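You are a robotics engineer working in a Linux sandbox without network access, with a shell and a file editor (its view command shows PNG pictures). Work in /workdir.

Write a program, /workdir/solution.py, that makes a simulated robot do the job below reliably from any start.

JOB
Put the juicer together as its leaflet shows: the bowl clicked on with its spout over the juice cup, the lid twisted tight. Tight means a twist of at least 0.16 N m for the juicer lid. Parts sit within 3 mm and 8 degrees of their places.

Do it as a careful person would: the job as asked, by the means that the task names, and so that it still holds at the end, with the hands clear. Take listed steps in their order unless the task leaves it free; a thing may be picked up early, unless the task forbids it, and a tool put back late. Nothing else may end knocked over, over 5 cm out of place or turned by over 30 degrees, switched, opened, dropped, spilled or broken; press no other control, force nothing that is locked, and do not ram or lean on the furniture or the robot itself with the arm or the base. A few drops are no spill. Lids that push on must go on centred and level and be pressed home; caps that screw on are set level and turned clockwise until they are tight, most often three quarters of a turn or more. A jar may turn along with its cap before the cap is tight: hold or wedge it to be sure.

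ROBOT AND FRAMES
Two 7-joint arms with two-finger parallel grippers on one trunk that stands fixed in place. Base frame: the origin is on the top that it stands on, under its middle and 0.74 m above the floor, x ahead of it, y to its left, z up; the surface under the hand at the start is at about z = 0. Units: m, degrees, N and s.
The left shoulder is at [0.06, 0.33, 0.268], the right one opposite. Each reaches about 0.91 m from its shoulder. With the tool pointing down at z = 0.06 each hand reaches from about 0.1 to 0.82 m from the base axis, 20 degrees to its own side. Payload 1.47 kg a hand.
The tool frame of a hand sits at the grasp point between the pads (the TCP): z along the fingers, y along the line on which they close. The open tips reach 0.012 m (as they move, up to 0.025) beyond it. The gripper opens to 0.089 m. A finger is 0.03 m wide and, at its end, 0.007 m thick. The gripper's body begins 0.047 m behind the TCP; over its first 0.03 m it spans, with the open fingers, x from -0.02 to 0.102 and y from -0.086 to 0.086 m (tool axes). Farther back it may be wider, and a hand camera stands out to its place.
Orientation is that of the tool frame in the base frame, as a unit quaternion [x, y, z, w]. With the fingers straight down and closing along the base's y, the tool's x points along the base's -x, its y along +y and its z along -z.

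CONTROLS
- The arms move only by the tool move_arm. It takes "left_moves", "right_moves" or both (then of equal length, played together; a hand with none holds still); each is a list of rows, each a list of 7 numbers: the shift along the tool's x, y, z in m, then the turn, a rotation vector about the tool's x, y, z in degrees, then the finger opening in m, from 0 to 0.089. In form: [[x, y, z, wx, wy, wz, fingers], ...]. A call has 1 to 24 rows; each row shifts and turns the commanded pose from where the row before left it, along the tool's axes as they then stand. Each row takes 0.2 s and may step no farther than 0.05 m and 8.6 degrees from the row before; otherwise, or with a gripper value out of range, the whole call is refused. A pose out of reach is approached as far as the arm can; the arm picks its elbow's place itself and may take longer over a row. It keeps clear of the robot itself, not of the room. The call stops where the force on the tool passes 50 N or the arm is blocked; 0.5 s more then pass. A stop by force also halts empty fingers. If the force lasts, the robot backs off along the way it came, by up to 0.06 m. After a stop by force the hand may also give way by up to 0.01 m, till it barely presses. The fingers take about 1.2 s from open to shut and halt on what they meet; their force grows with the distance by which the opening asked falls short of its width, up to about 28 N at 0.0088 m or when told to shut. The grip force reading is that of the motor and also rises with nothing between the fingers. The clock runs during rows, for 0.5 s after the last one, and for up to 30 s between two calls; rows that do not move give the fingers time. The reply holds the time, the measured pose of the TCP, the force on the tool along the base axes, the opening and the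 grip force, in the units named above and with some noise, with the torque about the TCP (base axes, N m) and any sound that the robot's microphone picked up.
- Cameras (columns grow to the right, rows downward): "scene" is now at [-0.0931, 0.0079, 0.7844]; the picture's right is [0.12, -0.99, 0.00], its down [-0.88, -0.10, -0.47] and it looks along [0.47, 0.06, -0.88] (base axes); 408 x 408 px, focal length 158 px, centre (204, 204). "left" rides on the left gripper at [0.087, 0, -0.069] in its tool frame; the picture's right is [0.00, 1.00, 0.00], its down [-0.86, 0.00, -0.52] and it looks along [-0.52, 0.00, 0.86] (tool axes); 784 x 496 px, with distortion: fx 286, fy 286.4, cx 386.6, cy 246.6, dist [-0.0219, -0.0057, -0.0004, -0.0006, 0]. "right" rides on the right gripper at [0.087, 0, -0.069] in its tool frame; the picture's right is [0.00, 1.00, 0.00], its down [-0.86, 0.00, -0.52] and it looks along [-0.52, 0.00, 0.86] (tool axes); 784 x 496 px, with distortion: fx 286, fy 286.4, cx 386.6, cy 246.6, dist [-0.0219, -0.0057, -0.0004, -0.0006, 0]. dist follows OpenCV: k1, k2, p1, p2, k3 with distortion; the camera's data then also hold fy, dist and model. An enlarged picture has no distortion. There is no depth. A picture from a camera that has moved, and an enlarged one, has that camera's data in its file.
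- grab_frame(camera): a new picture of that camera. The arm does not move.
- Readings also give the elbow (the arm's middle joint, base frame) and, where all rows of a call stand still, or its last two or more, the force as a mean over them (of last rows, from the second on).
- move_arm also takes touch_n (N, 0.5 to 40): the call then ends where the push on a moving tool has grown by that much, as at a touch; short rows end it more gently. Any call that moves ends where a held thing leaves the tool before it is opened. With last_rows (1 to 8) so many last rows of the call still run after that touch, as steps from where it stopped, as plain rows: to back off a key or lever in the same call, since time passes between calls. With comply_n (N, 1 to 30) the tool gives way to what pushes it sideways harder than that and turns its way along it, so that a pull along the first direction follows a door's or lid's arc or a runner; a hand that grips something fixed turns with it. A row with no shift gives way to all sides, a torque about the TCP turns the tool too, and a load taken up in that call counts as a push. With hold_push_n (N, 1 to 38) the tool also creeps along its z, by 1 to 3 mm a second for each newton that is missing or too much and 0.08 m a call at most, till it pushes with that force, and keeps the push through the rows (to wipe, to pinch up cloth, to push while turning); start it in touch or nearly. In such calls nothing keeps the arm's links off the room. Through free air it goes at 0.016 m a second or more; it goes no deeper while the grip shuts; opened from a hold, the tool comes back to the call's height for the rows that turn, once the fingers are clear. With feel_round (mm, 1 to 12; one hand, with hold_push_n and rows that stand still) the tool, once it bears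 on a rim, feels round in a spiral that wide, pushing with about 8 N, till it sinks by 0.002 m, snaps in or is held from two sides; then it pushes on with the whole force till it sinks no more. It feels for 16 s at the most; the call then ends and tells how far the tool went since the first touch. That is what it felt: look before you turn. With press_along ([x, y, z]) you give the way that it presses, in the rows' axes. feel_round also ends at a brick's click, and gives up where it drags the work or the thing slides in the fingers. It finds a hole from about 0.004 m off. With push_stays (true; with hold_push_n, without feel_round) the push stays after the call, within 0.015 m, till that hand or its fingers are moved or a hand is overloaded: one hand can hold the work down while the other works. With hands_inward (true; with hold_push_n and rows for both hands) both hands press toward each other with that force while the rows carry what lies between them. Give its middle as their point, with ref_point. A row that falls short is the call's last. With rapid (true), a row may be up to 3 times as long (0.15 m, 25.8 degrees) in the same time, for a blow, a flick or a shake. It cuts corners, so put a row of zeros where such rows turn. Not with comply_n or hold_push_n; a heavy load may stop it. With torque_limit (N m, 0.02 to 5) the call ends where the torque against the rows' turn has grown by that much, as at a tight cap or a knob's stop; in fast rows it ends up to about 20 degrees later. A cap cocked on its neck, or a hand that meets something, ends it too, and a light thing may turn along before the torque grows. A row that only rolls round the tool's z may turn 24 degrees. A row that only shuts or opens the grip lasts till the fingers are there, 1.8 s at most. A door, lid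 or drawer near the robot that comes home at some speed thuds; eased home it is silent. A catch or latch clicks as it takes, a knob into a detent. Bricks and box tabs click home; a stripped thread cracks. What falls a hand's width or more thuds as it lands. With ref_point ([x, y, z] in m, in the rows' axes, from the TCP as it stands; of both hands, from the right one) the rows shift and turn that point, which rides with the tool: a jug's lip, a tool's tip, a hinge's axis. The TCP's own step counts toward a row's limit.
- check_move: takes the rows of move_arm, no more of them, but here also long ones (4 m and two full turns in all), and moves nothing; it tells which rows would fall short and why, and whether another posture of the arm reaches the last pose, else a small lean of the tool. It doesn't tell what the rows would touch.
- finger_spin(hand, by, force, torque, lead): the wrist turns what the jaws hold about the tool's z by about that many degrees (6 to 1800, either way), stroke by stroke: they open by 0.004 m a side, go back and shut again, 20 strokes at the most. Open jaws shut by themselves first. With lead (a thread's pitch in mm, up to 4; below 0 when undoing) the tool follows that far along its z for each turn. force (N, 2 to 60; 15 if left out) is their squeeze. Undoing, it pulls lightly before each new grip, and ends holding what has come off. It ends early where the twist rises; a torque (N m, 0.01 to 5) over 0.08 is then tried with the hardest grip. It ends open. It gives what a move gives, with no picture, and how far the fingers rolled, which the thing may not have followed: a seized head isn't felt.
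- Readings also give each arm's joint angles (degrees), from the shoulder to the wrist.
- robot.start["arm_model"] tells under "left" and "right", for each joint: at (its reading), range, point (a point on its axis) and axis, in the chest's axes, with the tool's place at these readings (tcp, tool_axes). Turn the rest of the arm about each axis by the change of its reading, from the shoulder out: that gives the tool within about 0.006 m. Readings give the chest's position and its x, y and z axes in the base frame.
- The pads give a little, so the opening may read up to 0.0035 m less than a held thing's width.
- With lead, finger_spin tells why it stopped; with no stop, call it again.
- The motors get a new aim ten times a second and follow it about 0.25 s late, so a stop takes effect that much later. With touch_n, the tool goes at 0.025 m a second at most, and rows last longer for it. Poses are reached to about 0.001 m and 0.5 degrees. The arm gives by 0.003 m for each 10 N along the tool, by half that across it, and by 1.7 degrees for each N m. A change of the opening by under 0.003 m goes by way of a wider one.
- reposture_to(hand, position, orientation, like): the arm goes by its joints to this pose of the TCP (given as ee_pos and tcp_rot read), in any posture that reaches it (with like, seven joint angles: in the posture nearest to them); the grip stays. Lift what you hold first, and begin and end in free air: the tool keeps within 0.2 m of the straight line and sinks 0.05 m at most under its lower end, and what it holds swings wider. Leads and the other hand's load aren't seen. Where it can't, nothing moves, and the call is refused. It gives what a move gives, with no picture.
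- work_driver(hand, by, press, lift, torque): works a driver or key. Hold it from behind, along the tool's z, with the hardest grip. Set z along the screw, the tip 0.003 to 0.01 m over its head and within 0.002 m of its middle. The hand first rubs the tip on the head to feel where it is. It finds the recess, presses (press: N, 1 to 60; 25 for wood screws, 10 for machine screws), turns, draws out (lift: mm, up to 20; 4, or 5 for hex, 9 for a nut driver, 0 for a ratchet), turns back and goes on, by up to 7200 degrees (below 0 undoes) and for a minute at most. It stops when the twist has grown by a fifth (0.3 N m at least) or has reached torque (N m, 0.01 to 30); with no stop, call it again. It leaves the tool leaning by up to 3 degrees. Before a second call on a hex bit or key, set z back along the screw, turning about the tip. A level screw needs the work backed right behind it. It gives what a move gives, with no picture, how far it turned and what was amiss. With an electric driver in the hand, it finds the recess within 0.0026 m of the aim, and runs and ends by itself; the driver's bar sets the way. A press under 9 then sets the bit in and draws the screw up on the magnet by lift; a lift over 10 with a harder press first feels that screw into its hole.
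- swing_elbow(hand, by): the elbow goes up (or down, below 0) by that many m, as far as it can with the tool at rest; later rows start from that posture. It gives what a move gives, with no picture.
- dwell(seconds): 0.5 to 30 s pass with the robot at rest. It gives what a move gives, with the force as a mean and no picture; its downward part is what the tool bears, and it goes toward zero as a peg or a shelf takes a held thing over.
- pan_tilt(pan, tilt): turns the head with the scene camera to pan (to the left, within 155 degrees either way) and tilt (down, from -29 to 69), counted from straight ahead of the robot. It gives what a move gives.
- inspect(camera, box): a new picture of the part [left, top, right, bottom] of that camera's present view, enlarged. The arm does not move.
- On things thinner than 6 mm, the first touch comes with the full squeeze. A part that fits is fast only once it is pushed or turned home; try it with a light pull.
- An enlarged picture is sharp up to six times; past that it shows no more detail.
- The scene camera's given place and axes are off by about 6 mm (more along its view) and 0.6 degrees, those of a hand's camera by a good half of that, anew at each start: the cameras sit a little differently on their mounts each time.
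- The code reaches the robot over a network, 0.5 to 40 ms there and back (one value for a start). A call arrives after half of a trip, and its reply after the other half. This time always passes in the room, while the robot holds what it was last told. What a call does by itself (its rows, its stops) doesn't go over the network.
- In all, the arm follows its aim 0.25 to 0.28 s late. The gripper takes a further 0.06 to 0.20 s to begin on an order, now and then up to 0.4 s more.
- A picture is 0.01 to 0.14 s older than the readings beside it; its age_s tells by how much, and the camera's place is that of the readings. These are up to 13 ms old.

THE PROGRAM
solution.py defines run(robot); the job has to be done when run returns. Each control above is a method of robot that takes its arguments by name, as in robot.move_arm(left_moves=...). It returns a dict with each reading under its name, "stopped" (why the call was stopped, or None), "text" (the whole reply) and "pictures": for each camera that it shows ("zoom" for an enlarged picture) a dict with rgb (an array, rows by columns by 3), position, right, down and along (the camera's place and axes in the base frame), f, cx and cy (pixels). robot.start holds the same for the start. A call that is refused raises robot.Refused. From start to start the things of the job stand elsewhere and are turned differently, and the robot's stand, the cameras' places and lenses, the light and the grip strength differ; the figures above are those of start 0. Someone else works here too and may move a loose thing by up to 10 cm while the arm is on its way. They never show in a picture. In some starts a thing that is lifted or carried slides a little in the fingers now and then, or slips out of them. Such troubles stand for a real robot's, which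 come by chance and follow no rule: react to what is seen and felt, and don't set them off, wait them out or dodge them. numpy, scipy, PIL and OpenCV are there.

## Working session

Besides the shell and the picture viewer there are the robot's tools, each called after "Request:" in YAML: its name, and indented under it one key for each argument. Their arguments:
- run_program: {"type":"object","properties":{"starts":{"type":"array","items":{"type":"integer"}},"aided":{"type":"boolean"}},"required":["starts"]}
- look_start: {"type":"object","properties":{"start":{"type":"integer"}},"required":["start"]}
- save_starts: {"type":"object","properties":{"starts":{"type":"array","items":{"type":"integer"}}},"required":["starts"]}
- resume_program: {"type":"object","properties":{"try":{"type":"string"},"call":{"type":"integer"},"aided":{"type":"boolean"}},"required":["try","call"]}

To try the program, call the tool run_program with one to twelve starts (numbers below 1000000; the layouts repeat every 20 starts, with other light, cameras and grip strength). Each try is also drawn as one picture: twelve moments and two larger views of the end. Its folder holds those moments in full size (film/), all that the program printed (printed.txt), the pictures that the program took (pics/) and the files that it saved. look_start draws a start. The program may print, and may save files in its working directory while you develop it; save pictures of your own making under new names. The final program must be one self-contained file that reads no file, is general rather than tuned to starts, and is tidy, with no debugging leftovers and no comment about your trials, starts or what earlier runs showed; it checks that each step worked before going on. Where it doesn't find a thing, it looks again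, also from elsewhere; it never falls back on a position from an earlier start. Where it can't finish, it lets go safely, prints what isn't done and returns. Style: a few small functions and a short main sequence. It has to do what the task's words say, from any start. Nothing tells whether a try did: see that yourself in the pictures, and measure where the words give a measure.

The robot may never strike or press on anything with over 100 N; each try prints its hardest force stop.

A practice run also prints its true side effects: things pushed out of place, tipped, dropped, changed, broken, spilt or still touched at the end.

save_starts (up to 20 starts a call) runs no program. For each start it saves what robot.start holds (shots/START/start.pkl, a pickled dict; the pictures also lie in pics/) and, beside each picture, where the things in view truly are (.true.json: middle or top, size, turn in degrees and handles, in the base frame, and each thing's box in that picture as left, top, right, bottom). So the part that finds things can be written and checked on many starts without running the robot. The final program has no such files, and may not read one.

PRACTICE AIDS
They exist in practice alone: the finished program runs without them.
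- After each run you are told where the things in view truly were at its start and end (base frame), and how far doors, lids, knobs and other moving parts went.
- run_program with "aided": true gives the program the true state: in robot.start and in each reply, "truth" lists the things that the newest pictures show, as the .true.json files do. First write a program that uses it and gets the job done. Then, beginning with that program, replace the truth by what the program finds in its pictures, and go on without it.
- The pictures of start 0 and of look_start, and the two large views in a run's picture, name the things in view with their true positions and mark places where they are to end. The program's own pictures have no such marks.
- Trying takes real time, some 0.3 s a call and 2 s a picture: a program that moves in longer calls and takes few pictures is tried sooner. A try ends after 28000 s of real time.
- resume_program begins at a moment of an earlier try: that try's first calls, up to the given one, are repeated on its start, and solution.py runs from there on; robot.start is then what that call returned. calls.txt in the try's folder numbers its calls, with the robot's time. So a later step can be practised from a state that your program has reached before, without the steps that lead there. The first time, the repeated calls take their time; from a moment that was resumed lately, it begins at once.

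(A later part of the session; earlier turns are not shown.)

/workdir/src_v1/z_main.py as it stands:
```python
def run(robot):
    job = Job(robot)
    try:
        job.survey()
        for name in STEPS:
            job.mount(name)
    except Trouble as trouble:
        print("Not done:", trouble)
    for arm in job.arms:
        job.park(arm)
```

```bash
cd /workdir && cat src/f_job.py src/z_main.py
```

```text
# ---------------------------------------------------------------- where everything is

LOOKOUTS = [(0.43, 0.38, 8), (0.30, 0.2, 8), (0.33, 0.5, -10)]      # x, distance from the middle, lean in degrees
HOVER = 0.03                                                        # how far over the juicer's opening a part is brought


class Scene:
    """Keeps track of the things with the cameras."""

    def __init__(self, robot):
        self.robot, self.sounds = robot, []
        self.arms = [Arm(robot, side, self.sounds) for side in SHOULDERS]
        self.things, self.mounted, self.flat_spots = {}, [], []
        self.sides, self.tight = (0.0, 0.0), False

    @property
    def clicked(self):
        """Whether the bowl has been heard to snap on, and not to pop off since."""
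        heard = " ".join(self.sounds)
        return heard.rfind("snap") > heard.rfind("pop")

    def room(self, *without):
        return Room({name: pose for name, pose in self.things.items() if name not in without}, self.sides)

    def seat(self, name):
        return self.things[BASE] @ pose_of(*STEPS[name].seat)

    @property
    def guide(self):
        """The uppermost part that shows where the juicer's axis is."""
        return next((name for name in (LID, BOWL) if name in self.mounted), BASE)

    def place(self, name, pose):
        """Notes where a thing is; the juicer goes with its guide."""
        if name == self.guide:
            heading = yaw_of(self.things[BASE] if name == LID else pose)
            self.things[BASE] = pose_of(*(pose @ pose_of(z=SHAPES[name].height))[:2, 3]) @ spin(heading)
            self.things.update({part: self.seat(part) for part in self.mounted})
        else:
            self.things[name] = pose
        for _, y, radius, _ in posts(name, pose):
            self.sides = min(self.sides[0], y - radius - 0.04), max(self.sides[1], y + radius + 0.04)

    def park(self, arm, lookout=LOOKOUTS[0]):
        x, aside, angle = lookout
        goal = pose_of(x, 0.08 + aside * np.sign(arm.shoulder[1]), CRUISE_HEIGHT) @ spin(np.pi) @ DOWN @ lean(angle * DEG)
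        if gap(arm.pose, goal) > 0.02:
            arm.travel(goal, self.room())

    def make_way(self, arm):
        self.park(next(other for other in self.arms if other is not arm))

    def overview(self, lookout):
        """Pictures of the table from the head and from both hands."""
        for arm in self.arms:
            self.park(arm)
        half = min(203, int(0.7 * self.robot.start["pictures"]["scene"]["f"]))
        views = [View(self.robot.inspect(camera="scene", box=[204 - half] * 2 + [204 + half] * 2)["pictures"]["zoom"])]
        for arm in self.arms:
            views[0].cover(arm.shoulder + grid(*[[-0.06, 0.06]] * 2, [-0.26, 0.3]))
            with suppress(Mishap):
                self.park(arm, lookout)
            views.append(arm.picture([110, 0, 674, 357]))
            self.park(arm)
        return views

    def find(self, name, views, reach):
        """The pose and score of a thing where it was (reach 0), within reach of there, or anywhere (reach None)."""
        shape, known = SHAPES[name], self.things.get(name)
        if known is None and reach is not None:
            return None, 0.0
        if reach == 0:
            return search(shape, views, jittered(shape, np.tile(known, (100, 1, 1)), 0.004 * np.array(FLAT)), FLAT)
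        if name == LEAFLET:
            return find_leaflet(views)
        area = TABLE if reach is None else (known[:2, 3], (reach, reach))
        if name == self.guide:
            return search(shape, views, strewn(pose_of(z=STEPS[name].seat[2] if name in STEPS else 0), *area, 40000), FLAT)
        return find_loose(name, views, area)

    def recognise(self, name, views, reach, least):
        """Notes where a thing is if it shows well enough, and hides it from the search for the others."""
        pose, value = self.find(name, views, reach)
        if value < least:
            return False
        if reach != 0 or gap(pose, self.things[name]) > 0.008:
            self.place(name, pose)
        for part in [BASE, *self.mounted] if name == self.guide else [name]:
            for view in views:
                view.cover(apply(self.things[part], hull(part)), 0.005)
        return True

    def survey(self, needed):
        """Finds the things anew, looking from other places too while a needed one is missing; gives the missing ones."""
        wanted = [self.guide if name == BASE else name for name in SEARCH_ORDER if name not in self.mounted]
        missing = set(needed)
        for enough, lookout in product((FAIR_SCORE, LEAST_SCORE), LOOKOUTS):
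            views, unseen = self.overview(lookout), wanted
            for reach, least in ((0, SURE_SCORE), (0.17, FAIR_SCORE), (None, enough)):
                unseen = [name for name in unseen if not self.recognise(name, views, reach, least if name in missing else max(least, FAIR_SCORE))]
            missing &= set(unseen)
            if not missing:
                break
        return missing

    def sight(self, arm, name):
        """Measures a loose thing from close by; gives the view and the pose."""
        known = self.things[name]
        shape = crown(name) if known[2, 3] > 0.09 else SHAPES[name]
        view = arm.look(apply(known, hull(name)), 0.02)
        pose, share = measure(name, shape, view, known, ASKEW)
        if name == BOWL:
            pose, share = measure(name, shape, view, headed(view, pose, np.pi), ASKEW)
        if tilt_of(pose) < 6 * DEG:
            level, level_share = fit(shape, view, raised(upright(pose), pose[2, 3]), STANDING)
            if level_share > share - 0.1:
                pose = level
        if name in (CUP, CAGE):
            other, other_share = fit(shape, view, pose @ pose_of(z=shape.height) @ DOWN, ASKEW)
            if other_share > share + 0.05:
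                pose, share = other, other_share
        if share < LEAST_SHARE:
            raise Mishap(f"the {name} is not where it was")
        return view, pose

    def calibrate(self, arm):
        """Looks at the base from four sides, to learn where it is and how the hand's camera sits."""
        self.make_way(arm)
        out = self.things[BASE][:2, 3] - arm.shoulder[:2]
        sightings = []
        for wrist, height, aside in ((-100, 0.29, 0.04), (-35, 0.21, -0.03), (35, 0.29, -0.04), (100, 0.21, 0.03)):
            goals = (pose_of(*(arm.shoulder[:2] + np.outer(np.linspace(1, 0.7, 16), out)).T, height)
                     @ spin(np.arctan2(out[1], out[0]) + np.pi + wrist * DEG) @ DOWN @ pose_of(y=aside))
            arm.travel(goals[arm.reaches(goals).argmax()], self.room())
            sightings.append(self.sight(arm, BASE))
        mount, pose, share = calibrate(*zip(*sightings))
        if share < 0.55:
            raise Mishap("the views of the base do not agree")
        arm.mount = mount
        self.place(BASE, pose)

    def get_bearings(self):
        for arm in self.arms:
            arm.move(raised(arm.pose, 0.4 - arm.pose[2, 3]))
        self.robot.pan_tilt(pan=8, tilt=55)
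        missing = self.survey(SHAPES)
        if missing:
            raise Trouble(f"the {' and the '.join(missing)} cannot be found")
        self.flat_spots = [self.things[name][:2, 3] for name in STEPS]
        for arm in self.arms:
            for _ in range(4):
                with suppress(Mishap):
                    self.calibrate(arm)
                    break
                self.survey([BASE])
            else:
                raise Trouble("the base cannot be measured")

    def see_load(self, arm):
        """Measures how the part sits in the fingers."""
        name, expected = arm.load, arm.load_pose
        view = arm.look(apply(expected, hull(name)), 0.02)
        pads = arm.pose @ pose_of(z=tip_reach(arm.site.width) - 0.008)
        pose, share = measure(name, SHAPES[name], view, expected, PINCHED if arm.site.wall else GRIPPED, pads)
        if share < 0.4:
            raise Mishap(f"the {name} cannot be made out in the fingers")
        arm.grip = inv(pose) @ arm.pose

    def see_juicer(self, view):
        """Measures the juicer's axis in a view; tells whether it showed."""
        name, known = self.guide, self.things[self.guide]
        pose, share = measure(name, SHAPES[name], view, known, GUIDING)
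        if share > 0.4:
            self.place(name, aligned(name, pose, known))
        return share > 0.4

    def size_up(self, arm, hover):
        """Measures the juicer from beside it, where the load does not hide it, with the hand turned as it will be."""
        guide, load = self.things[self.guide], hover @ inv(arm.grip)
        over = pose_of(*(guide - load)[:2, 3], max(0.0, SHAPES[BASE].height + HOVER - load[2, 3])) @ hover
        goals = pose_of(*apply(spin(yaw_of(hover @ DOWN)), grid([0.045], [-0.1, 0.1], [0])).T) @ over
        merits = merit(arm, goals, arm.points, self.room(arm.load), 0.0) - 0.1 * gap(goals, guide)
        arm.travel(goals[merits.argmax()], self.room(arm.load))
        view = arm.look(apply(guide, hull(self.guide)), 0.015)
        view.cover(apply(arm.load_pose, hull(arm.load)), 0.003)
        if not self.see_juicer(view):
            raise Mishap("the juicer is not where it was")

    def see_on_juicer(self, arm, name):
        """Looks for a part in or on the juicer; gives its pose, or None."""
        shape, seat = crown(name), self.seat(name)
        above = raised(seat, SHAPES[name].height + 0.07) @ TURNS @ DOWN
        if gap(arm.pose, above[0]) > 0.06 or arm.pose[2, 3] < above[0, 2, 3] - 0.04:
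            arm.travel(above[abs(arm.wrist(above) - arm.wrist(arm.pose)).argmin()], self.room())
        view = arm.look(apply(seat, hull(name)), 0.025)
        if name not in (CUP, BOWL, LID):
            self.see_juicer(view)
            seat = self.seat(name)
        pose, share = measure(name, shape, view, seat, SEATED, pivot(seat, shape.height))
        if share < (0.76 if name == PUSHER else LEAST_SHARE) or tint_score(shape, [view], pose[None], True)[0] < 0.25:
            return None
        return leaning_sieve(view, seat) if name == SIEVE and pose[2, 3] < seat[2, 3] + 0.012 else pose


# ---------------------------------------------------------------- choosing grips and places

PRESSED = BOWL, LID, PUSHER


def grips(site):
    """Tool poses, in the part's frame, that put the pads on this site."""
    for angle in {sign * degrees * DEG for degrees in site.leans for sign in (1, -1)}:
        corner, inset = (0.015 * np.sin(2 * angle), 0) if site.wall else (0, 0.01 * abs(np.sin(angle)))
        for side in {site.wall, -site.wall}:
            yield pose_of(0, side, site.z) @ DOWN @ lean(angle) @ pose_of(corner, 0, inset - tip_reach(site.width))


def merit(arm, tools, points, room, headroom):
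    """How good tool poses are: within reach, with these points clear of things, upright, and far from the wrist's stop."""
    merits = np.full(len(tools), -1.0)
    usable = arm.reaches(tools) & arm.reaches(raised(tools, headroom)) & arm.reaches(backed(tools, 0.06))
    if usable.any():
        tools = tools[usable]
        merits[usable] = (np.minimum(room.clearance(np.hstack([apply(tools, points), arm.forearm(tools)])), 0.03)
                          - 0.004 * (arm.wrist(tools) / WRIST_RANGE) ** 2 - 0.02 * gap(tools, pose_of(*arm.shoulder))
                          - 0.012 * np.arccos(np.minimum(1, -tools[:, 2, 2])))
    return merits


def best_seat(scene, arm, name, site, grip):
    """The merit of putting a part in with this grip, and its pose at the lowest point."""
    step = STEPS[name]
    poses = raised(scene.seat(name), step.rest - step.seat[2]) @ (TURNS[:1] if name == BOWL else TURNS)
    room = scene.room(name, *([] if name == BOWL else scene.mounted))
    merits = merit(arm, poses @ grip, hand_points(site.opening), room, step.top + HOVER - step.rest)
    if name == LID:
        merits += 0.01 * arm.wrist(poses @ grip)
    usable = site is step.sites[0] and grip[2, 2] < -np.cos(22 * DEG)
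    return merits.max() if usable else -1.0, poses[merits.argmax()]


def free_spots(scene, name):
    """Level places for a part: on the bare table before the leaflet, or where a part has stood."""
    bare = apply(scene.things[LEAFLET], grid(np.arange(-0.36, -0.14, 0.035), span(0.14, 0.035), [0]))[:, :2]
    spots = np.vstack([bare[bare[:, 0] > 0.17], scene.flat_spots])
    space = scene.room(name).beside(np.c_[spots, 0 * spots[:, 0]]).min(1) - np.hypot(*hull(name).T[:2]).max()
    return spots[space > min(0.025, space.max() - 0.005)]


def best_spot(scene, arm, name, site, grip, tilt):
    """The merit of setting a part down with this grip and this tilt of its axis, and its pose there."""
    rolls = resting(name, tilt) @ TURNS
    stance = rolls[(rolls @ grip)[:, 2, 2].argmin()] if tilt else rolls[0]
    poses = (pose_of(*free_spots(scene, name).T)[:, None] @ TURNS[::2] @ stance).reshape(-1, 4, 4)
    merits = merit(arm, poses @ grip, hand_points(site.opening), scene.room(name), 0.05) - 0.03 * gap(poses, scene.seat(name))
    return merits.max(), poses[merits.argmax()]


def table_tilts(name):
    """The tilts at which a part may be let go on the table: upright, so that it rights itself, or lying."""
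    shape = SHAPES[name]
    return 0.0, 0.35 * np.arctan2(min(ring[0] for ring in shape.rings if ring[0] > 0.015), shape.height / 2), shape.lying


def options(scene, name, failed):
    """For each arm and way to hold a part as it lies, the best grip: (merit, arm, site, grip)."""
    room = scene.room(name)
    for arm in scene.arms:
        for site in STEPS[name].sites:
            for grip in grips(site):
                tools = scene.things[name] @ TURNS @ grip
                merits = merit(arm, tools, hand_points(site.opening), room, 0.05)
                for tool in failed:
                    merits -= 0.02 * (abs(tools - tool).max((1, 2)) < 0.3)
                if name == BOWL:
                    pinch = (TURNS @ grip)[:, :2, 3]
                    merits[pinch[:, 0] > 0.6 * np.linalg.norm(pinch, axis=1)] = -1.0
                every = name == BOWL and site is STEPS[name].sites[0]
                for index in range(len(TURNS)) if every else [merits.argmax()]:
                    if merits[index] > -0.035:
                        yield merits[index], arm, site, TURNS[index] @ grip


def plan(scene, name, failed):
    """The arm, site and grip that bring a part furthest: into the juicer, else upright, else onto its side."""
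    picks = list(options(scene, name, failed))
    for tilt in (None, *table_tilts(name)):
        plans = []
        for pick, *choice in picks:
            put, pose = best_seat(scene, choice[0], name, *choice[1:]) if tilt is None else best_spot(scene, choice[0], name, *choice[1:], tilt)
            if put > -0.035:
                plans.append((min(pick, put) + 0.2 * (pick + put), choice, pose))
        for _, (arm, site, grip), pose in sorted(plans, key=lambda one: -one[0])[:12]:
            scene.make_way(arm)
            if arm.confirms(backed(scene.things[name] @ grip, 0.07), scene.things[name] @ grip, raised(pose, 0.03) @ grip):
                return arm, site, grip
    raise Trouble(f"no hand can take the {name} where it lies")


# ---------------------------------------------------------------- handling the parts

def pick(scene, arm, name, site, grip):
    """Takes hold of a part, after a close look at it."""
    arm.opening, arm.site = site.opening, site
    known = scene.things[name]
    arm.travel(backed(known @ grip, 0.07), scene.room())
    _, pose = scene.sight(arm, name)
    scene.place(name, pose)
    if abs(pose - known)[:3].max() > 0.35:
        raise Mishap(f"the {name} lies otherwise than it seemed")
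    goal = pose @ grip
    arm.move(backed(goal, 0.07))
    arm.move(backed(goal, 0.035))
    if arm.move(goal, step=0.008, touch_n=5):
        raise Mishap(f"the fingers met something at the {name}")
    arm.fingers(0.0)
    if not arm.holds():
        raise Mishap(f"the fingers missed the {name}")
    arm.load, arm.grip = name, grip


def put_down(scene, arm):
    """Lowers the held part onto the table, upright if the grip allows it."""
    name = arm.load
    for tilt in table_tilts(name):
        value, pose = best_spot(scene, arm, name, arm.site, arm.grip, tilt)
        if value > -0.04:
            break
    else:
        raise Trouble(f"there is no place to set the {name} down")
    arm.travel(raised(pose, 0.03) @ arm.grip, scene.room(name))
    with suppress(Mishap):
        scene.see_load(arm)
    arm.move(raised(pose, 0.02) @ arm.grip)
    arm.move(raised(pose, -0.008) @ arm.grip, step=0.003, touch_n=3)


def rest_load(scene, arm):
    """Sees to it that whatever the hand holds rests on something."""
    for _ in range(3):
        with suppress(Mishap):
            if arm.load and not is_seated(scene, arm.load, arm.load_pose):
                put_down(scene, arm)
            return


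def lower(scene, arm):
    """Carries the held part over its seat and feels it in; tells whether it got all the way down."""
    name, step = arm.load, STEPS[arm.load]
    turn = pose_of(turn=turn_of(inv(scene.seat(name)) @ best_seat(scene, arm, name, arm.site, arm.grip)[1]))

    def aim(height, aside=(0, 0)):
        return pose_of(*aside, height - step.seat[2]) @ scene.seat(name) @ turn @ arm.grip

    scene.size_up(arm, aim(step.top + HOVER))
    arm.travel(aim(step.top + HOVER), scene.room(name))
    for height in (step.top + 0.008, step.gate + 0.005):
        scene.see_load(arm)
        if best_seat(scene, arm, name, arm.site, arm.grip)[0] < -0.04:
            raise Mishap(f"the {name} has swung in the fingers")
        if arm.move(aim(max(arm.load_pose[2, 3], step.top + 0.008)), aim(height), step=0.006, touch_n=4):
            return False
    through = max(step.gate - 0.007, step.rest + 0.002)
    for aside in RANDOM.normal(size=(4, 2)) * [[0], [0], [0.0007], [0.0007]]:
        if not arm.move(aim(through, aside), step=0.0015, touch_n=2.5) or arm.load_pose[2, 3] < through + 0.003:
            break
        arm.move(aim(step.gate + 0.004, aside))
        if name == LID and not scene.clicked:       # the bowl came up with it, so it is on the thread
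            return True
    else:
        return False
    if name != LID:
        arm.move(aim(step.rest + 0.002 if name in PRESSED else step.seat[2] - 0.008, aside), step=0.003, touch_n=4)
    return arm.load_pose[2, 3] < step.rest + 0.006


def click(scene, arm):
    """Bears down on the held part until the bowl is heard to snap on."""
    for force in (9, 14, 20):
        if not scene.clicked:
            arm.press(force)
    if not scene.clicked:
        raise Mishap("the bowl does not click")


def tighten(scene, arm):
    """Turns the lid clockwise, with a fresh grip where the wrist runs out, until the twist tells that it is tight."""
    turned, twists = 0, [0.0]
    while twists[-1] < 0.3 and min(twists[-6:]) < 0.19:
        if turned > 270:
            arm.move(raised(arm.pose, 0.015), step=0.003, touch_n=2.5)
            raise Mishap("the lid does not get tight")
        if arm.wrist(arm.pose) < -WRIST_RANGE:
            arm.load = None
            arm.fingers(arm.site.opening)
            arm.move(*arm.load_pose @ TURNS[1:13] @ arm.grip)
            arm.fingers(0.0)
            arm.load = LID
        click(scene, arm)
        stroke = 12 if twists[-1] < 0.09 else 4
        arm.press(5, arm.load_pose @ spin(-stroke * DEG) @ arm.grip)
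        turned += stroke
        twists.append(arm.read("wrist_torque")[2])
    scene.tight = True


def is_seated(scene, name, pose):
    """Whether a part is in its place; a lid that lies level and low is on the thread, even if the juicer has shifted."""
    middle = pose_of(z=SHAPES[name].height / 2)
    error = inv(scene.seat(name) @ middle) @ pose @ middle
    return (np.hypot(*error[:2, 3]) < {CUP: 0.0022, LID: 0.012}.get(name, 0.003) and abs(error[2, 3]) < 0.007
            and tilt_of(error) < 4.5 * DEG and (name != BOWL or abs(yaw_of(error)) < 5 * DEG))


def deliver(scene, arm):
    """Puts the held part into the juicer."""
    name = arm.load
    if not is_seated(scene, name, arm.load_pose):
        arm.move(raised(arm.pose, 0.02), step=0.02)
        if best_seat(scene, arm, name, arm.site, arm.grip)[0] < -0.04:
            raise Mishap(f"the {name} needs another grip")
        if not any(lower(scene, arm) for _ in range(4)):
            raise Mishap(f"the {name} does not go in")
    if name in PRESSED:
        arm.press(4)
        click(scene, arm)
    if name == LID:
        tighten(scene, arm)


def nudge(scene, arm, name, pose):
    """Helps a basket that hangs askew in the bowl into place with the shut fingers."""
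    heading = np.arctan2(pose[1, 2], pose[0, 2])
    frame = pose_of(*scene.seat(name)[:3, 3]) @ spin(heading)
    if name == SIEVE and pose[2, 3] < frame[2, 3] + 0.012:
        way = frame @ pose_of(np.array([0, 0, 0.017, 0]), 0, np.array([0.1, 0.038, 0.038, 0.038]))
    else:
        rim = apply(inv(frame) @ pose_of(*pose[:3, 3]) @ spin(heading) @ lean(tilt_of(pose)), np.array([[-0.044, 0, 0.076]]))[0]
        way = frame @ pose_of(rim[0], 0, np.array([rim[2] + 0.02, 0.076]))
    way = min((way @ spin(turn) @ DOWN @ pose_of(z=-tip_reach(0)) for turn in (0, np.pi)), key=lambda way: abs(arm.wrist(way[0])))
    arm.opening = 0.0
    arm.travel(way[0], scene.room())
    for goal in way[1:]:
        arm.move(goal, step=0.005, touch_n=4)
    arm.opening = arm.site.opening
    arm.move(way[0])


def check(scene, arm, name):
    """Looks at a part that was let go over the juicer; gives its pose there, or None."""
    for _ in range(4):
        pose = scene.see_on_juicer(arm, name)
        if pose is None or name not in (CAGE, SIEVE) or is_seated(scene, name, pose) or tilt_of(pose) > 25 * DEG:
            break
        nudge(scene, arm, name, pose)
    return pose


def attempt(scene, name, failed):
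    """Tries once to take a part and put it in, and notes where it was left; gives the arm, with its hand free."""
    arm, site, grip = plan(scene, name, failed)
    failed.append(scene.things[name] @ grip)
    try:
        pick(scene, arm, name, site, grip)
        failed.clear()
        deliver(scene, arm)
    except Mishap as mishap:
        print(f"{mishap}; trying again")
        rest_load(scene, arm)
    if not failed:
        scene.place(name, arm.load_pose if arm.load else upright(arm.load_pose))
    arm.let_go()
    return arm


def mount(scene, name):
    """Brings one part into its place, wherever it stands or falls on the way."""
    failed = []
    for _ in range(12):
        arm = attempt(scene, name, failed)
        pose = check(scene, arm, name) if gap(scene.things[name], scene.seat(name)) < 0.05 else None
        if pose is None:
            if not scene.survey([name]):
                continue
            pose = check(scene, arm, name)
        if pose is None:
            raise Trouble(f"the {name} cannot be found")
        if is_seated(scene, name, pose) and (scene.clicked or name not in PRESSED) and (scene.tight or name != LID):
            scene.mounted.append(name)
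            scene.place(name, pose if name == scene.guide else scene.seat(name))
            return
        scene.things[name] = pose
    raise Trouble(f"the {name} could not be put in")


def withdraw(scene):
    """Sets down whatever is still held and takes both hands clear."""
    for arm in scene.arms:
        with suppress(Mishap, Trouble):
            if arm.load:
                rest_load(scene, arm)
                arm.let_go()
            scene.park(arm)


def run(robot):
    scene = Scene(robot)
    try:
        scene.get_bearings()
        for name in STEPS:
            mount(scene, name)
            print(f"the {name} is in place")
    except (Trouble, Mishap, robot.Refused) as trouble:
        print(f"Not done: {', '.join(name for name in STEPS if name not in scene.mounted)}, as {trouble}")
    withdraw(scene)
```

```bash
cd /workdir && cat src/dev.py src/dev2.py; cat lg.sh sm.sh ov.py data.py ed.py dev.sh lib.sh; wc -l src/*; ls; ls runs | tail -30
```

```text
# ================= dev
import pickle, sys, time, traceback
np.set_printoptions(precision=4, suppress=True, linewidth=200)
LOG = []; META = []; TRUTH = {}
def log(*a):
    with open('log.txt', 'a') as f: print(*a, file=f)
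def tpose(t):
    a = np.radians(t['yaw']); off = {BOWL: [-0.0185, 0.0235], BASE: [0, 0.0365]}.get(t['name'], [0, 0])
    return pose_of(*t['centre'][:2], t['foot_top_z'][0]) @ spin(a) @ pose_of(*off)
def fmt(T):
    return '(%.1f %.1f %.1f y%.0f t%.1f)' % (*T[:3, 3] * 1000, yaw_of(T) / DEG, tilt_of(T) / DEG)
def ftr(n):
    t = TRUTH.get(n)
    return 'T(%.1f %.1f %.0f y%.0f t%s)' % (*tpose(t)[:3, 3] * 1000, t['yaw'], t['tilt']) if t else 'T?'
def stack():
    return [f.name for f in traceback.extract_stack() if f.filename == __file__ or 'solution' in f.filename]
class Proxy:
    def __init__(s, r):
        s.r = r; s.start = r.start; s.Refused = r.Refused; s.n = 0; s.last = r.start; s.upd(r.start)
    def upd(s, r):
        for t in r.get('truth') or []:
            if 'yaw' in t:
                o = TRUTH.get(t['name'])
                if o and t['name'] != CTX.get('load') and np.linalg.norm(np.subtract(o['centre'], t['centre'])) > .004 and t['name'] not in CTX.get('mounted', []): log('  MOVED', t['name'], o['centre'], t['centre'], t['tilt'])
                TRUTH[t['name']] = t
    def __getattr__(s, name):
        def call(**k):
            r = getattr(s.r, name)(**k); s.n += 1; s.upd(r)
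            st = '>'.join(x for x in stack() if x not in ('run', 'call', 'stack', 'move', 'mount', '<lambda>', 'real_run', 'wrapped', '<genexpr>', 'deliver', 'attempt', 'get_bearings', 'send'))
            if name in ('move_arm', 'swing_elbow', 'reposture_to'):
                s.last = r
                h = k.get('hand') or ('left' if 'left_moves' in k else 'right')
                T = pose_of(*r[h + '_ee_pos'], Rotation.from_quat(r[h + '_tcp_rot']).as_rotvec())
                J = r[h + '_joint angles']
                log(s.n, '%.0fs' % r['time_s'], h[0], st, fmt(T @ DOWN), 'F', r[h + '_force'], 'Tz', r[h + '_wrist_torque'][2], 'w%.1f' % (r[h + '_grip_width'] * 1000),
                    'J', *np.round(J).astype(int), 'Ez%.2f' % r[h + '_elbow'][2], ('STOP ' + r['stopped'][14:110]) if r['stopped'] else '', ('HEARD %s' % r['heard']) if r.get('heard') else '')
            elif name == 'inspect':
                h = k['camera']; m = dict(n=s.n, stack=st, cam=h, box=k['box'], truth=dict(TRUTH), pic={a: b for a, b in r['pictures']['zoom'].items() if a != 'rgb'}, **CTX)
                if h != 'scene': m.update(tcp=s.last[h + '_ee_pos'], rot=s.last[h + '_tcp_rot'], w=s.last[h + '_grip_width'])
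                META.append(m); pickle.dump(META, open('meta.pkl', 'wb'))
                if r.get('heard'): log(s.n, 'HEARD', r['heard'])
            return r
        return call
CTX = {}
real_run = run
def run(robot):
    try:
        p = Proxy(robot); real_run(p); p.grab_frame(camera='scene'); p.grab_frame(camera='left'); p.grab_frame(camera='right')
        if BASE in TRUTH:
            B = tpose(TRUTH[BASE]); o = []
            for n in STEPS:
                t = TRUTH[n]; d = (tpose(t)[:3, 3] - (B @ pose_of(*STEPS[n].seat))[:3, 3]) * 1000
                o.append('%s %.1f/%.0f t%d%s' % (n[-4:], np.hypot(*d[:2]), d[2], t['tilt'], ' dy%.0f' % (wrap((t['yaw'] - TRUTH[BASE]['yaw']) * DEG) / DEG) if n == BOWL else ''))
            log('END', *o)
    except Exception: log(traceback.format_exc()); print(traceback.format_exc()[-600:])
def wrapm(cls, name, after):
    real = getattr(cls, name) if cls else globals()[name]
    def wrapped(*a, **k):
        t = time.process_time(); SH.clear()
        try: r = real(*a, **k)
        except (Mishap, Trouble) as e:
            log('  FAIL', name, e, SH); raise
        after(r, *a); 
        if time.process_time() - t > 8: log('  SLOW', name, '%.0fs' % (time.process_time() - t))
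        return r
    wrapped.__name__ = name
    if cls: setattr(cls, name, wrapped)
    else: globals()[name] = wrapped
SH = []
real_fit = fit
def fit(*a, **k):
    r = real_fit(*a, **k); SH.append(round(float(r[1]), 2)); return r
def err(n, T):
    t = TRUTH.get(n)
    if not t: return 'T?'
    if n == LEAFLET: return 'd %.0f' % (1000 * np.linalg.norm(T[:2, 3] - t['centre'][:2]))
    if n in (BASE, BOWL): d = T[:3, 3] - tpose(t)[:3, 3]
    else: d = (T @ pose_of(z=SHAPES[n].height / 2))[:3, 3] - t['centre']
    return 'd(%.1f %.1f %.1f)%s%s Tt%s' % (*d * 1000, ' dy%.1f' % (wrap(yaw_of(T) - t['yaw'] * DEG) / DEG) if n in (BASE, BOWL) else '', ' !!' if np.linalg.norm(d) > .003 else '', t['tilt'])
def ctx(name, get):
    real = getattr(Scene, name)
    def wrapped(s, arm, *a):
        n = get(s, arm, *a); CTX.update(name=n, mount=arm.mount.copy(), things=dict(s.things), mounted=list(s.mounted), grip=arm.grip, site=arm.site and vars(arm.site))
        return real(s, arm, *a)
    setattr(Scene, name, wrapped)
ctx('size_up', lambda s, arm, h: s.guide); ctx('sight', lambda s, arm, n: n); ctx('see_load', lambda s, arm, *a: arm.load); ctx('see_on_juicer', lambda s, arm, n: n)
wrapm(Scene, 'find', lambda r, s, n, v, reach: r[0] is None or (reach == 0 and r[1] > SURE_SCORE) or log('  FIND', n, reach, '%.2f' % r[1], fmt(r[0]), err(n, r[0])))
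wrapm(Scene, 'sight', lambda r, s, arm, n: log('  SIGHT', n, fmt(r[1]), err(n, r[1]), SH[:7]))
wrapm(Scene, 'calibrate', lambda r, s, arm: log('  CAL', arm.side, (arm.mount * [1e3, 1e3, 1e3, 57, 57, 57]).round(2), err(BASE, s.things[BASE])))
wrapm(Scene, 'see_load', lambda r, s, arm, *o: log('  LOAD', arm.load, fmt(arm.load_pose), err(arm.load, arm.load_pose), SH, 'slid %.1f' % (1000 * gap(arm.load_pose, arm.pose @ inv(CTX['grip'])))))
wrapm(Scene, 'see_juicer', lambda r, s, v: log('  JUICER', r, err(BASE, s.things[BASE]), SH))
wrapm(Scene, 'see_on_juicer', lambda r, s, arm, n: log('  ON', n, r is not None and (fmt(inv(s.seat(n)) @ r), err(n, r), bool(is_seated(s, n, r))), SH))
wrapm(None, 'plan', lambda r, s, n, f: CTX.update(load=n) or log('PLAN', n, r[0].side, STEPS[n].sites.index(r[1]), fmt(s.things[n]), 'lean %.0f' % (tilt_of(r[2] @ DOWN) / DEG)))
real_print = print
def print(*a, **k):
    if not k: log('PRINT', *a)
    real_print(*a, **k)
sed -E 's/ J [-0-9 ]+Ez[0-9.]+//; s/STOP +[0-9]* \((left|right) hand\): the force on the tool changed.* (HEARD.*)/TOUCH \2/; s/STOP +[0-9]* \((left|right) hand\): the force on the tool changed.*/TOUCH/; s/juicer |juicing |wiper |juice //g' $1/log.txt | cut -c1-${W:-190}
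for d in "$@"; do echo "== $d"; W=${W:-150} bash lg.sh $d | grep -E "PRINT|FAIL|MOVED|HEARD pop|HEARD thud|STOP|END|Error|SLOW|(LOAD|ON|CAL|JUICER).*!!|JUICER False|FIND.*t[0-9][0-9]|FIND.* 0\.17 |PLAN.* [12] \(|ON .*False" | grep -vE "is in place|held thing le" | head -${N:-30}; done
"""ov.py RUN n1,n2,.. [cols] [scale]: overlay of the true pose"""
from data import *
from mont import mont
import sys
run=sys.argv[1]; ns=[int(x) for x in sys.argv[2].split(',')]
out=[]
for m in load(run):
    if m['n'] in ns:
        v=view(m,m.get('mount',np.zeros(6))); n=m.get('name')
        img=cv2.imread(m['file'])
        if len(sys.argv)<=5 and n in m['truth'] and m['truth'][n]['tilt']<2: draw(v,SHAPES[n],tpose(m['truth'][n]),img)
        cv2.putText(img,'%d %s'%(m['n'],n),(3,14),0,.5,(0,255,255)); out.append(img)
mont(out,'v/a.png',int(sys.argv[3]) if len(sys.argv)>3 else 2,float(sys.argv[4]) if len(sys.argv)>4 else 1)
import pickle,cv2,glob,numpy as np
def load(run):
    M=pickle.load(open(f'{run}/meta.pkl','rb'))
    files=sorted(glob.glob(f'{run}/pics/*_zoom.png'))
    assert len(files)==len(M),(run,len(files),len(M))
    for m,f in zip(M,files): m['file']=f
    return M
def pic(m):
    return dict(m['pic'],rgb=cv2.imread(m['file'])[...,::-1])
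from core import *
np.set_printoptions(precision=4,suppress=True,linewidth=200)
def tpose(t):
    a = np.radians(t['yaw']); off = {BOWL: [-0.0185, 0.0235], BASE: [0, 0.0365]}.get(t['name'], [0, 0])
    return pose_of(*t['centre'][:2], t['foot_top_z'][0]) @ spin(a) @ pose_of(*off)
def tool(m): return pose_of(*m['tcp'],Rotation.from_quat(m['rot']).as_rotvec())
def view(m,mount=np.zeros(6)):
    v=View(pic(m),mount)
    if 'tcp' in m:
        for s in(1,-1): v.cover(apply(tool(m),finger_points(m['w'],s)))
    return v
def draw(v,shape,pose,img=None,col=(0,255,255)):
    if img is None:
        img=(v.image**2*255).astype('u1')[...,::-1].copy(); img[v.open==0]=img[v.open==0]//2+[60,0,0]
    E,k=outline(shape,apply(inv(pose),v.eye[None])[0],0.003); E=E[k]
    for u in v.project(apply(pose,E[:,:3])): cv2.circle(img,tuple(np.round(np.clip(u,-999,1999)).astype(int).tolist()),1,col,-1)
    return img
def fmt(T): return '(%.1f %.1f %.1f y%.1f t%.1f)' % (*T[:3, 3] * 1000, yaw_of(T) / DEG, tilt_of(T) / DEG)
D='src/d_find.py'; A='src/e_arm.py'; J='src/f_job.py'; B='src/b_parts.py'; C='src/c_vision.py'; G='src/a_geom.py'; Z='src/z_main.py'
def sub(path, old, new, count=1):
    s=open(path).read()
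    assert s.count(old)>=1,(path,old)
    open(path,'w').write(s.replace(old,new,count))
def between(path, start, end, new):
    s=open(path).read(); i=s.index(start); j=s.index(end,i) if end else len(s)
    open(path,'w').write(s[:i]+new+s[j:])
bash lib.sh; cat core.py src/dev.py src/dev2.py > solution.py
cat src/a_geom.py src/b_parts.py src/c_vision.py src/d_find.py src/e_arm.py src/f_job.py src/z_main.py > core.py
  105 src/a_geom.py
   53 src/aided.py
  157 src/b_parts.py
  187 src/c_vision.py
  176 src/d_find.py
   57 src/dev.py
   42 src/dev2.py
  253 src/e_arm.py
  495 src/f_job.py
   20 src/z_main.py
 1545 total
body.py
build_aided.sh
cal.pkl
core.py
data.py
dev.sh
dump.py
ed.py
ev.sh
fake.py
lg.sh
lib.sh
lib0.py
mont.py
ov.py
pics
pp.sh
rect.py
runs
rz.py
shots
sift.pkl
sift.py
sm.sh
solution.py
src
src_v1
src_v2
start0
t1.py
t10.py
t11.py
t12.py
t13.py
t14.py
t15.py
t16.py
t17.py
t18.py
t19.py
t2.py
t3.py
t4.py
t5.py
t6.py
t7.py
t8.py
t9.py
v
vis.py
x1.py
015_start2
015_start3
015_start4
015_start5
015_start6
015_start7
015_start8
015_start9
016_start0
017_start2
018_start2
019_start2
020_start2
021_start0
021_start1
021_start3
021_start4
021_start5
021_start6
022_start1
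023_start1
023_start3
024_start1
024_start10
024_start11
024_start12
024_start13
024_start7
024_start8
024_start9
```

```bash
cd /workdir && cp -r src src_v3 && W=170 bash lg.sh runs/024_start12 | grep -vE "park|calibrate" | sed -n 1,95p
```

```text
1 1s l  (364.3 142.4 399.3 y0 t0.0) F [0.3, -1.2, 0.4] Tz 0.0 w88.7  
2 2s r  (357.0 -160.8 399.6 y0 t0.1) F [-0.1, 0.3, -0.3] Tz 0.02 w88.8  
  FIND leaflet None 0.48 (532.9 102.5 -0.0 y-0 t0.0) d 13
  FIND base None 0.81 (283.6 95.8 -0.8 y161 t0.0) d(2.4 0.3 -0.8) dy-0.1 Tt0
  FIND lid None 0.73 (447.5 398.0 -0.1 y-85 t0.0) d(-5.5 -2.0 -4.1) !! Tt0
  FIND cage None 0.64 (452.6 528.6 1.2 y-23 t0.0) d(-5.4 -1.4 -2.8) !! Tt0
  FIND cup None 0.70 (340.6 374.2 -0.2 y57 t0.0) d(-5.4 -2.8 -4.2) !! Tt0
  FIND auger None 0.70 (325.6 -328.0 1.4 y71 t0.0) d(3.6 -2.0 -2.6) !! Tt0
  FIND bowl None 0.63 (302.3 -195.5 1.8 y173 t0.0) d(5.1 -2.1 -2.2) dy2.7 !! Tt0
  FIND sieve None 0.53 (491.0 -278.2 1.8 y-172 t0.0) d(6.0 -0.2 -2.2) !! Tt0
  FIND pusher None 0.64 (398.8 289.1 0.8 y-52 t0.0) d(-4.2 -0.9 0.8) !! Tt0
  SIGHT base (287.9 100.9 -0.8 y161 t1.8) d(6.8 5.4 -0.8) dy0.4 !! Tt0 [0.54, 0.69, 0.55, 0.49]
  SIGHT base (281.3 100.8 0.3 y162 t0.0) d(0.1 5.3 0.3) dy0.7 !! Tt0 [0.49, 0.85, 0.61, 0.79]
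  SIGHT base (276.3 95.4 0.2 y162 t0.9) d(-4.9 -0.1 0.2) dy0.8 !! Tt0 [0.47, 0.86, 0.86, 0.59]
  SIGHT base (277.5 90.6 -0.3 y162 t0.7) d(-3.6 -4.9 -0.3) dy0.8 !! Tt0 [0.42, 0.85, 0.85, 0.72]
  CAL left [ 3.35 -5.03 -2.85 -0.09 -0.62  0.08] d(-0.1 -0.1 0.0) dy0.1 Tt0
  SIGHT base (286.3 92.9 3.1 y161 t1.2) d(5.2 -2.6 3.1) dy0.4 !! Tt0 [0.48, 0.61, 0.76, 0.52]
  SIGHT base (286.8 97.6 3.5 y161 t0.0) d(5.6 2.1 3.5) dy0.2 !! Tt0 [0.42, 0.83, 0.78, 0.74]
  SIGHT base (281.2 102.9 3.8 y162 t0.0) d(0.1 7.4 3.8) dy0.8 !! Tt0 [0.36, 0.73, 0.78, 0.72]
  SIGHT base (274.7 98.9 4.9 y163 t0.9) d(-6.4 3.4 4.9) dy1.8 !! Tt0 [0.45, 0.79, 0.8, 0.68]
  CAL right [-1.22  1.06  6.04 -0.56 -0.07  0.34] d(-0.2 0.4 0.0) dy0.0 Tt0
PLAN cup left 0 (340.6 374.2 -0.2 y57 t0.0) lean 0
30 78s l pick>travel (339.5 373.0 144.9 y168 t0.2) F [-0.3, -0.3, 0.1] Tz 0.0 w77.7  
31 78s l pick>travel (340.1 374.3 135.6 y168 t0.2) F [-0.7, 1.1, -0.1] Tz 0.03 w77.7  
  SIGHT cup (345.5 376.8 3.6 y57 t0.0) d(-0.5 -0.2 -0.4) Tt0 [0.39, 0.94, 0.94, 0.94, 0.91]
33 79s l pick (345.6 376.6 139.8 y168 t0.2) F [0.5, -0.3, -0.6] Tz 0.04 w77.7  
34 80s l pick (346.2 376.8 105.0 y168 t0.2) F [0.2, 0.2, 0.7] Tz 0.01 w77.7  
35 82s l pick (345.9 376.8 70.4 y168 t0.4) F [-0.2, -0.4, 0.5] Tz 0.01 w77.7  
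36 84s l pick>fingers (346.0 376.8 70.7 y168 t0.4) F [0.4, -0.2, 0.2] Tz 0.04 w54.3  
37 85s l  (345.5 377.4 90.5 y168 t0.4) F [-0.1, 0.3, -0.4] Tz 0.0 w54.3  
38 88s l lower>size_up>travel (262.1 243.0 104.8 y-153 t0.5) F [-0.4, -0.3, 0.4] Tz 0.0 w0.0 STOP  10 (left hand): the held thing left the tool; the commanded pose is now
PRINT the cup has left the fingers; trying again
39 89s l let_go>fingers (262.2 243.0 104.8 y-153 t0.5) F [-0.4, 0.0, -0.5] Tz 0.01 w58.7  
40 90s l let_go>fingers (262.2 243.0 104.7 y-153 t0.5) F [0.5, 0.7, 0.2] Tz 0.0 w68.2  
41 91s l let_go (262.3 242.4 164.4 y-153 t0.5) F [-0.1, -0.9, -0.1] Tz 0.03 w68.2  
  FIND cup 0 0.09 (273.7 260.9 -0.9 y71 t0.0) d(-29.3 -13.1 5.1) !! Tt90
  FIND cup 0.17 0.51 (327.4 285.5 51.1 y-74 t117.2) d(-4.7 7.5 9.1) !! Tt90
PLAN cup right 1 (327.4 285.5 51.1 y-74 t117.2) lean 75
47 106s r pick>travel (275.9 164.3 182.8 y-18 t35.1) F [-0.6, 0.6, -0.5] Tz -0.02 w78.5  
48 107s r pick>travel (244.1 257.4 165.7 y9 t43.4) F [0.2, 0.1, -0.2] Tz -0.04 w78.5  
49 109s r pick>travel (245.1 259.0 96.1 y9 t43.9) F [-0.1, 0.5, 1.2] Tz 0.0 w78.5  
  FAIL sight the cup is not where it was [0.31, 0.31, 0.5, 0.45]
PRINT the cup is not where it was; trying again
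51 111s r let_go (206.7 240.6 139.1 y9 t43.8) F [-0.1, 0.0, 0.1] Tz 0.01 w78.5  
PLAN cup left 1 (327.4 285.5 51.1 y-74 t117.2) lean 110
62 126s l pick>travel (285.9 304.4 160.7 y-180 t18.0) F [0.2, 0.2, 0.5] Tz 0.03 w77.2  
63 127s l pick>travel (284.4 303.3 114.4 y-180 t18.1) F [0.3, 0.5, 0.8] Tz 0.01 w77.2  
  FAIL sight the cup is not where it was [0.4, 0.44, 0.49, 0.43]
PRINT the cup is not where it was; trying again
65 129s l let_go (276.2 320.5 171.5 y-180 t18.0) F [1.3, -0.5, 0.0] Tz -0.03 w77.2  
PLAN cup left 1 (327.4 285.5 51.1 y-74 t117.2) lean 110
73 138s l pick>travel (286.8 279.2 147.2 y-171 t7.5) F [0.1, 0.7, 0.8] Tz 0.01 w77.2  
74 138s l pick>travel (287.5 278.5 117.4 y-171 t7.3) F [0.4, 1.0, 0.1] Tz 0.01 w77.2  
  FAIL sight the cup is not where it was [0.13, 0.35, 0.38, 0.28]
PRINT the cup is not where it was; trying again
76 140s l let_go (279.6 275.0 177.0 y-171 t7.5) F [-0.1, 0.2, -0.5] Tz 0.01 w77.2  
PLAN cup right 1 (327.4 285.5 51.1 y-74 t117.2) lean 110
85 152s r pick>travel (305.5 211.7 156.9 y-16 t8.4) F [0.0, -0.8, 0.5] Tz 0.03 w78.5  
86 154s r pick>travel (285.8 290.4 152.2 y4 t10.3) F [0.6, -0.4, -0.5] Tz -0.02 w78.5  
87 154s r pick>travel (284.8 290.2 115.8 y4 t10.5) F [-0.9, 0.4, -0.5] Tz -0.01 w78.5  
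  SIGHT cup (333.4 281.0 50.2 y-75 t117.7) d(1.4 3.2 7.9) !! Tt90 [0.3, 0.77, 0.77, 0.57]
89 156s r pick (290.6 287.0 115.0 y4 t10.7) F [0.6, 0.1, 1.0] Tz 0.01 w78.5  
90 157s r pick (295.5 282.0 81.8 y4 t10.8) F [0.9, -0.2, -0.5] Tz 0.03 w78.5  
91 158s r pick (301.4 278.1 47.1 y4 t10.7) F [-0.1, -0.2, 0.7] Tz 0.01 w78.5  
92 160s r pick>fingers (301.2 278.1 47.3 y4 t10.8) F [-0.1, 0.5, 0.6] Tz 0.0 w70.2  
PRINT the fingers missed the cup; trying again
93 161s r let_go>fingers (301.2 278.1 47.3 y4 t10.8) F [-0.3, -1.4, -0.1] Tz 0.0 w70.2  
94 162s r let_go>fingers (301.2 278.1 47.2 y4 t10.8) F [0.0, 0.6, -0.3] Tz 0.02 w70.2  
95 164s r let_go (292.9 284.9 104.7 y4 t10.8) F [1.0, 0.8, -1.1] Tz -0.01 w69.0  
  FIND cup 0 0.38 (328.6 270.9 50.3 y-95 t117.7) d(-0.5 3.2 8.0) !! Tt90
  FIND cup 0.17 0.58 (296.3 235.2 20.4 y-152 t88.6) d(-1.7 -1.9 -5.8) !! Tt90
PLAN cup left 1 (296.3 235.2 20.4 y-152 t88.6) lean 60
103 182s l pick>travel (291.4 310.5 157.2 y-96 t29.5) F [-0.2, -0.4, 0.7] Tz 0.01 w77.2  
104 183s l pick>travel (290.8 310.3 94.0 y-96 t29.8) F [0.2, 0.7, 1.0] Tz -0.02 w77.2  
  SIGHT cup (303.3 300.8 27.7 y-37 t90.9) d(0.5 -2.0 0.2) Tt90 [0.46, 0.8, 0.8, 0.87]
PRINT the cup lies otherwise than it seemed; trying again
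106 185s l let_go (284.4 339.5 145.9 y-96 t29.6) F [0.4, 0.2, -0.6] Tz 0.0 w77.2  
  FIND cup 0 0.46 (304.0 302.6 26.2 y153 t90.9) d(2.4 -0.4 -1.3) Tt90
  FIND cup 0.17 0.53 (324.9 265.1 55.2 y138 t112.5) d(-5.3 -0.6 15.6) !! Tt90
PLAN cup right 1 (324.9 265.1 55.2 y138 t112.5) lean 75
113 203s r pick>travel (259.5 182.8 178.2 y-19 t45.1) F [0.0, -0.5, -0.2] Tz 0.0 w77.9  
114 204s r pick>travel (242.0 231.3 173.3 y-6 t50.3) F [0.2, 0.5, 0.2] Tz -0.02 w77.9  
115 204s r pick>travel (243.3 231.0 94.2 y-6 t50.4) F [-0.2, 0.0, 0.0] Tz -0.04 w77.9  
  SIGHT cup (304.8 257.5 68.1 y142 t149.5) d(-11.9 -11.0 12.7) !! Tt90 [0.3, 0.31, 0.68, 0.5]
PRINT the cup lies otherwise than it seemed; trying again
117 207s r let_go (205.0 203.5 131.8 y-6 t50.3) F [0.8, 0.4, 0.3] Tz -0.02 w77.9  
  FIND cup 0 0.22 (315.2 278.7 66.0 y126 t149.5) d(-1.6 8.2 10.5) !! Tt90
  FIND cup 0.17 0.49 (300.2 236.4 27.3 y133 t90.0) d(1.3 -0.7 0.3) Tt90
PLAN cup left 1 (300.2 236.4 27.3 y133 t90.0) lean 60
127 225s l pick>travel (321.1 312.1 162.7 y-88 t33.0) F [0.0, 0.4, -0.5] Tz 0.0 w77.2  
128 226s l pick>travel (319.7 312.4 97.8 y-88 t33.0) F [0.0, 1.1, -0.8] Tz 0.02 w77.2  
  SIGHT cup (303.3 302.1 27.1 y41 t90.1) d(0.4 -0.8 0.0) Tt90 [0.78, 0.77, 0.77, 0.9]
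PRINT the cup lies otherwise than it seemed; trying again
130 228s l let_go (334.7 342.1 148.4 y-88 t32.8) F [0.7, 0.2, -0.4] Tz 0.0 w77.2  
PLAN cup left 1 (303.3 302.1 27.1 y41 t90.1) lean 50
```

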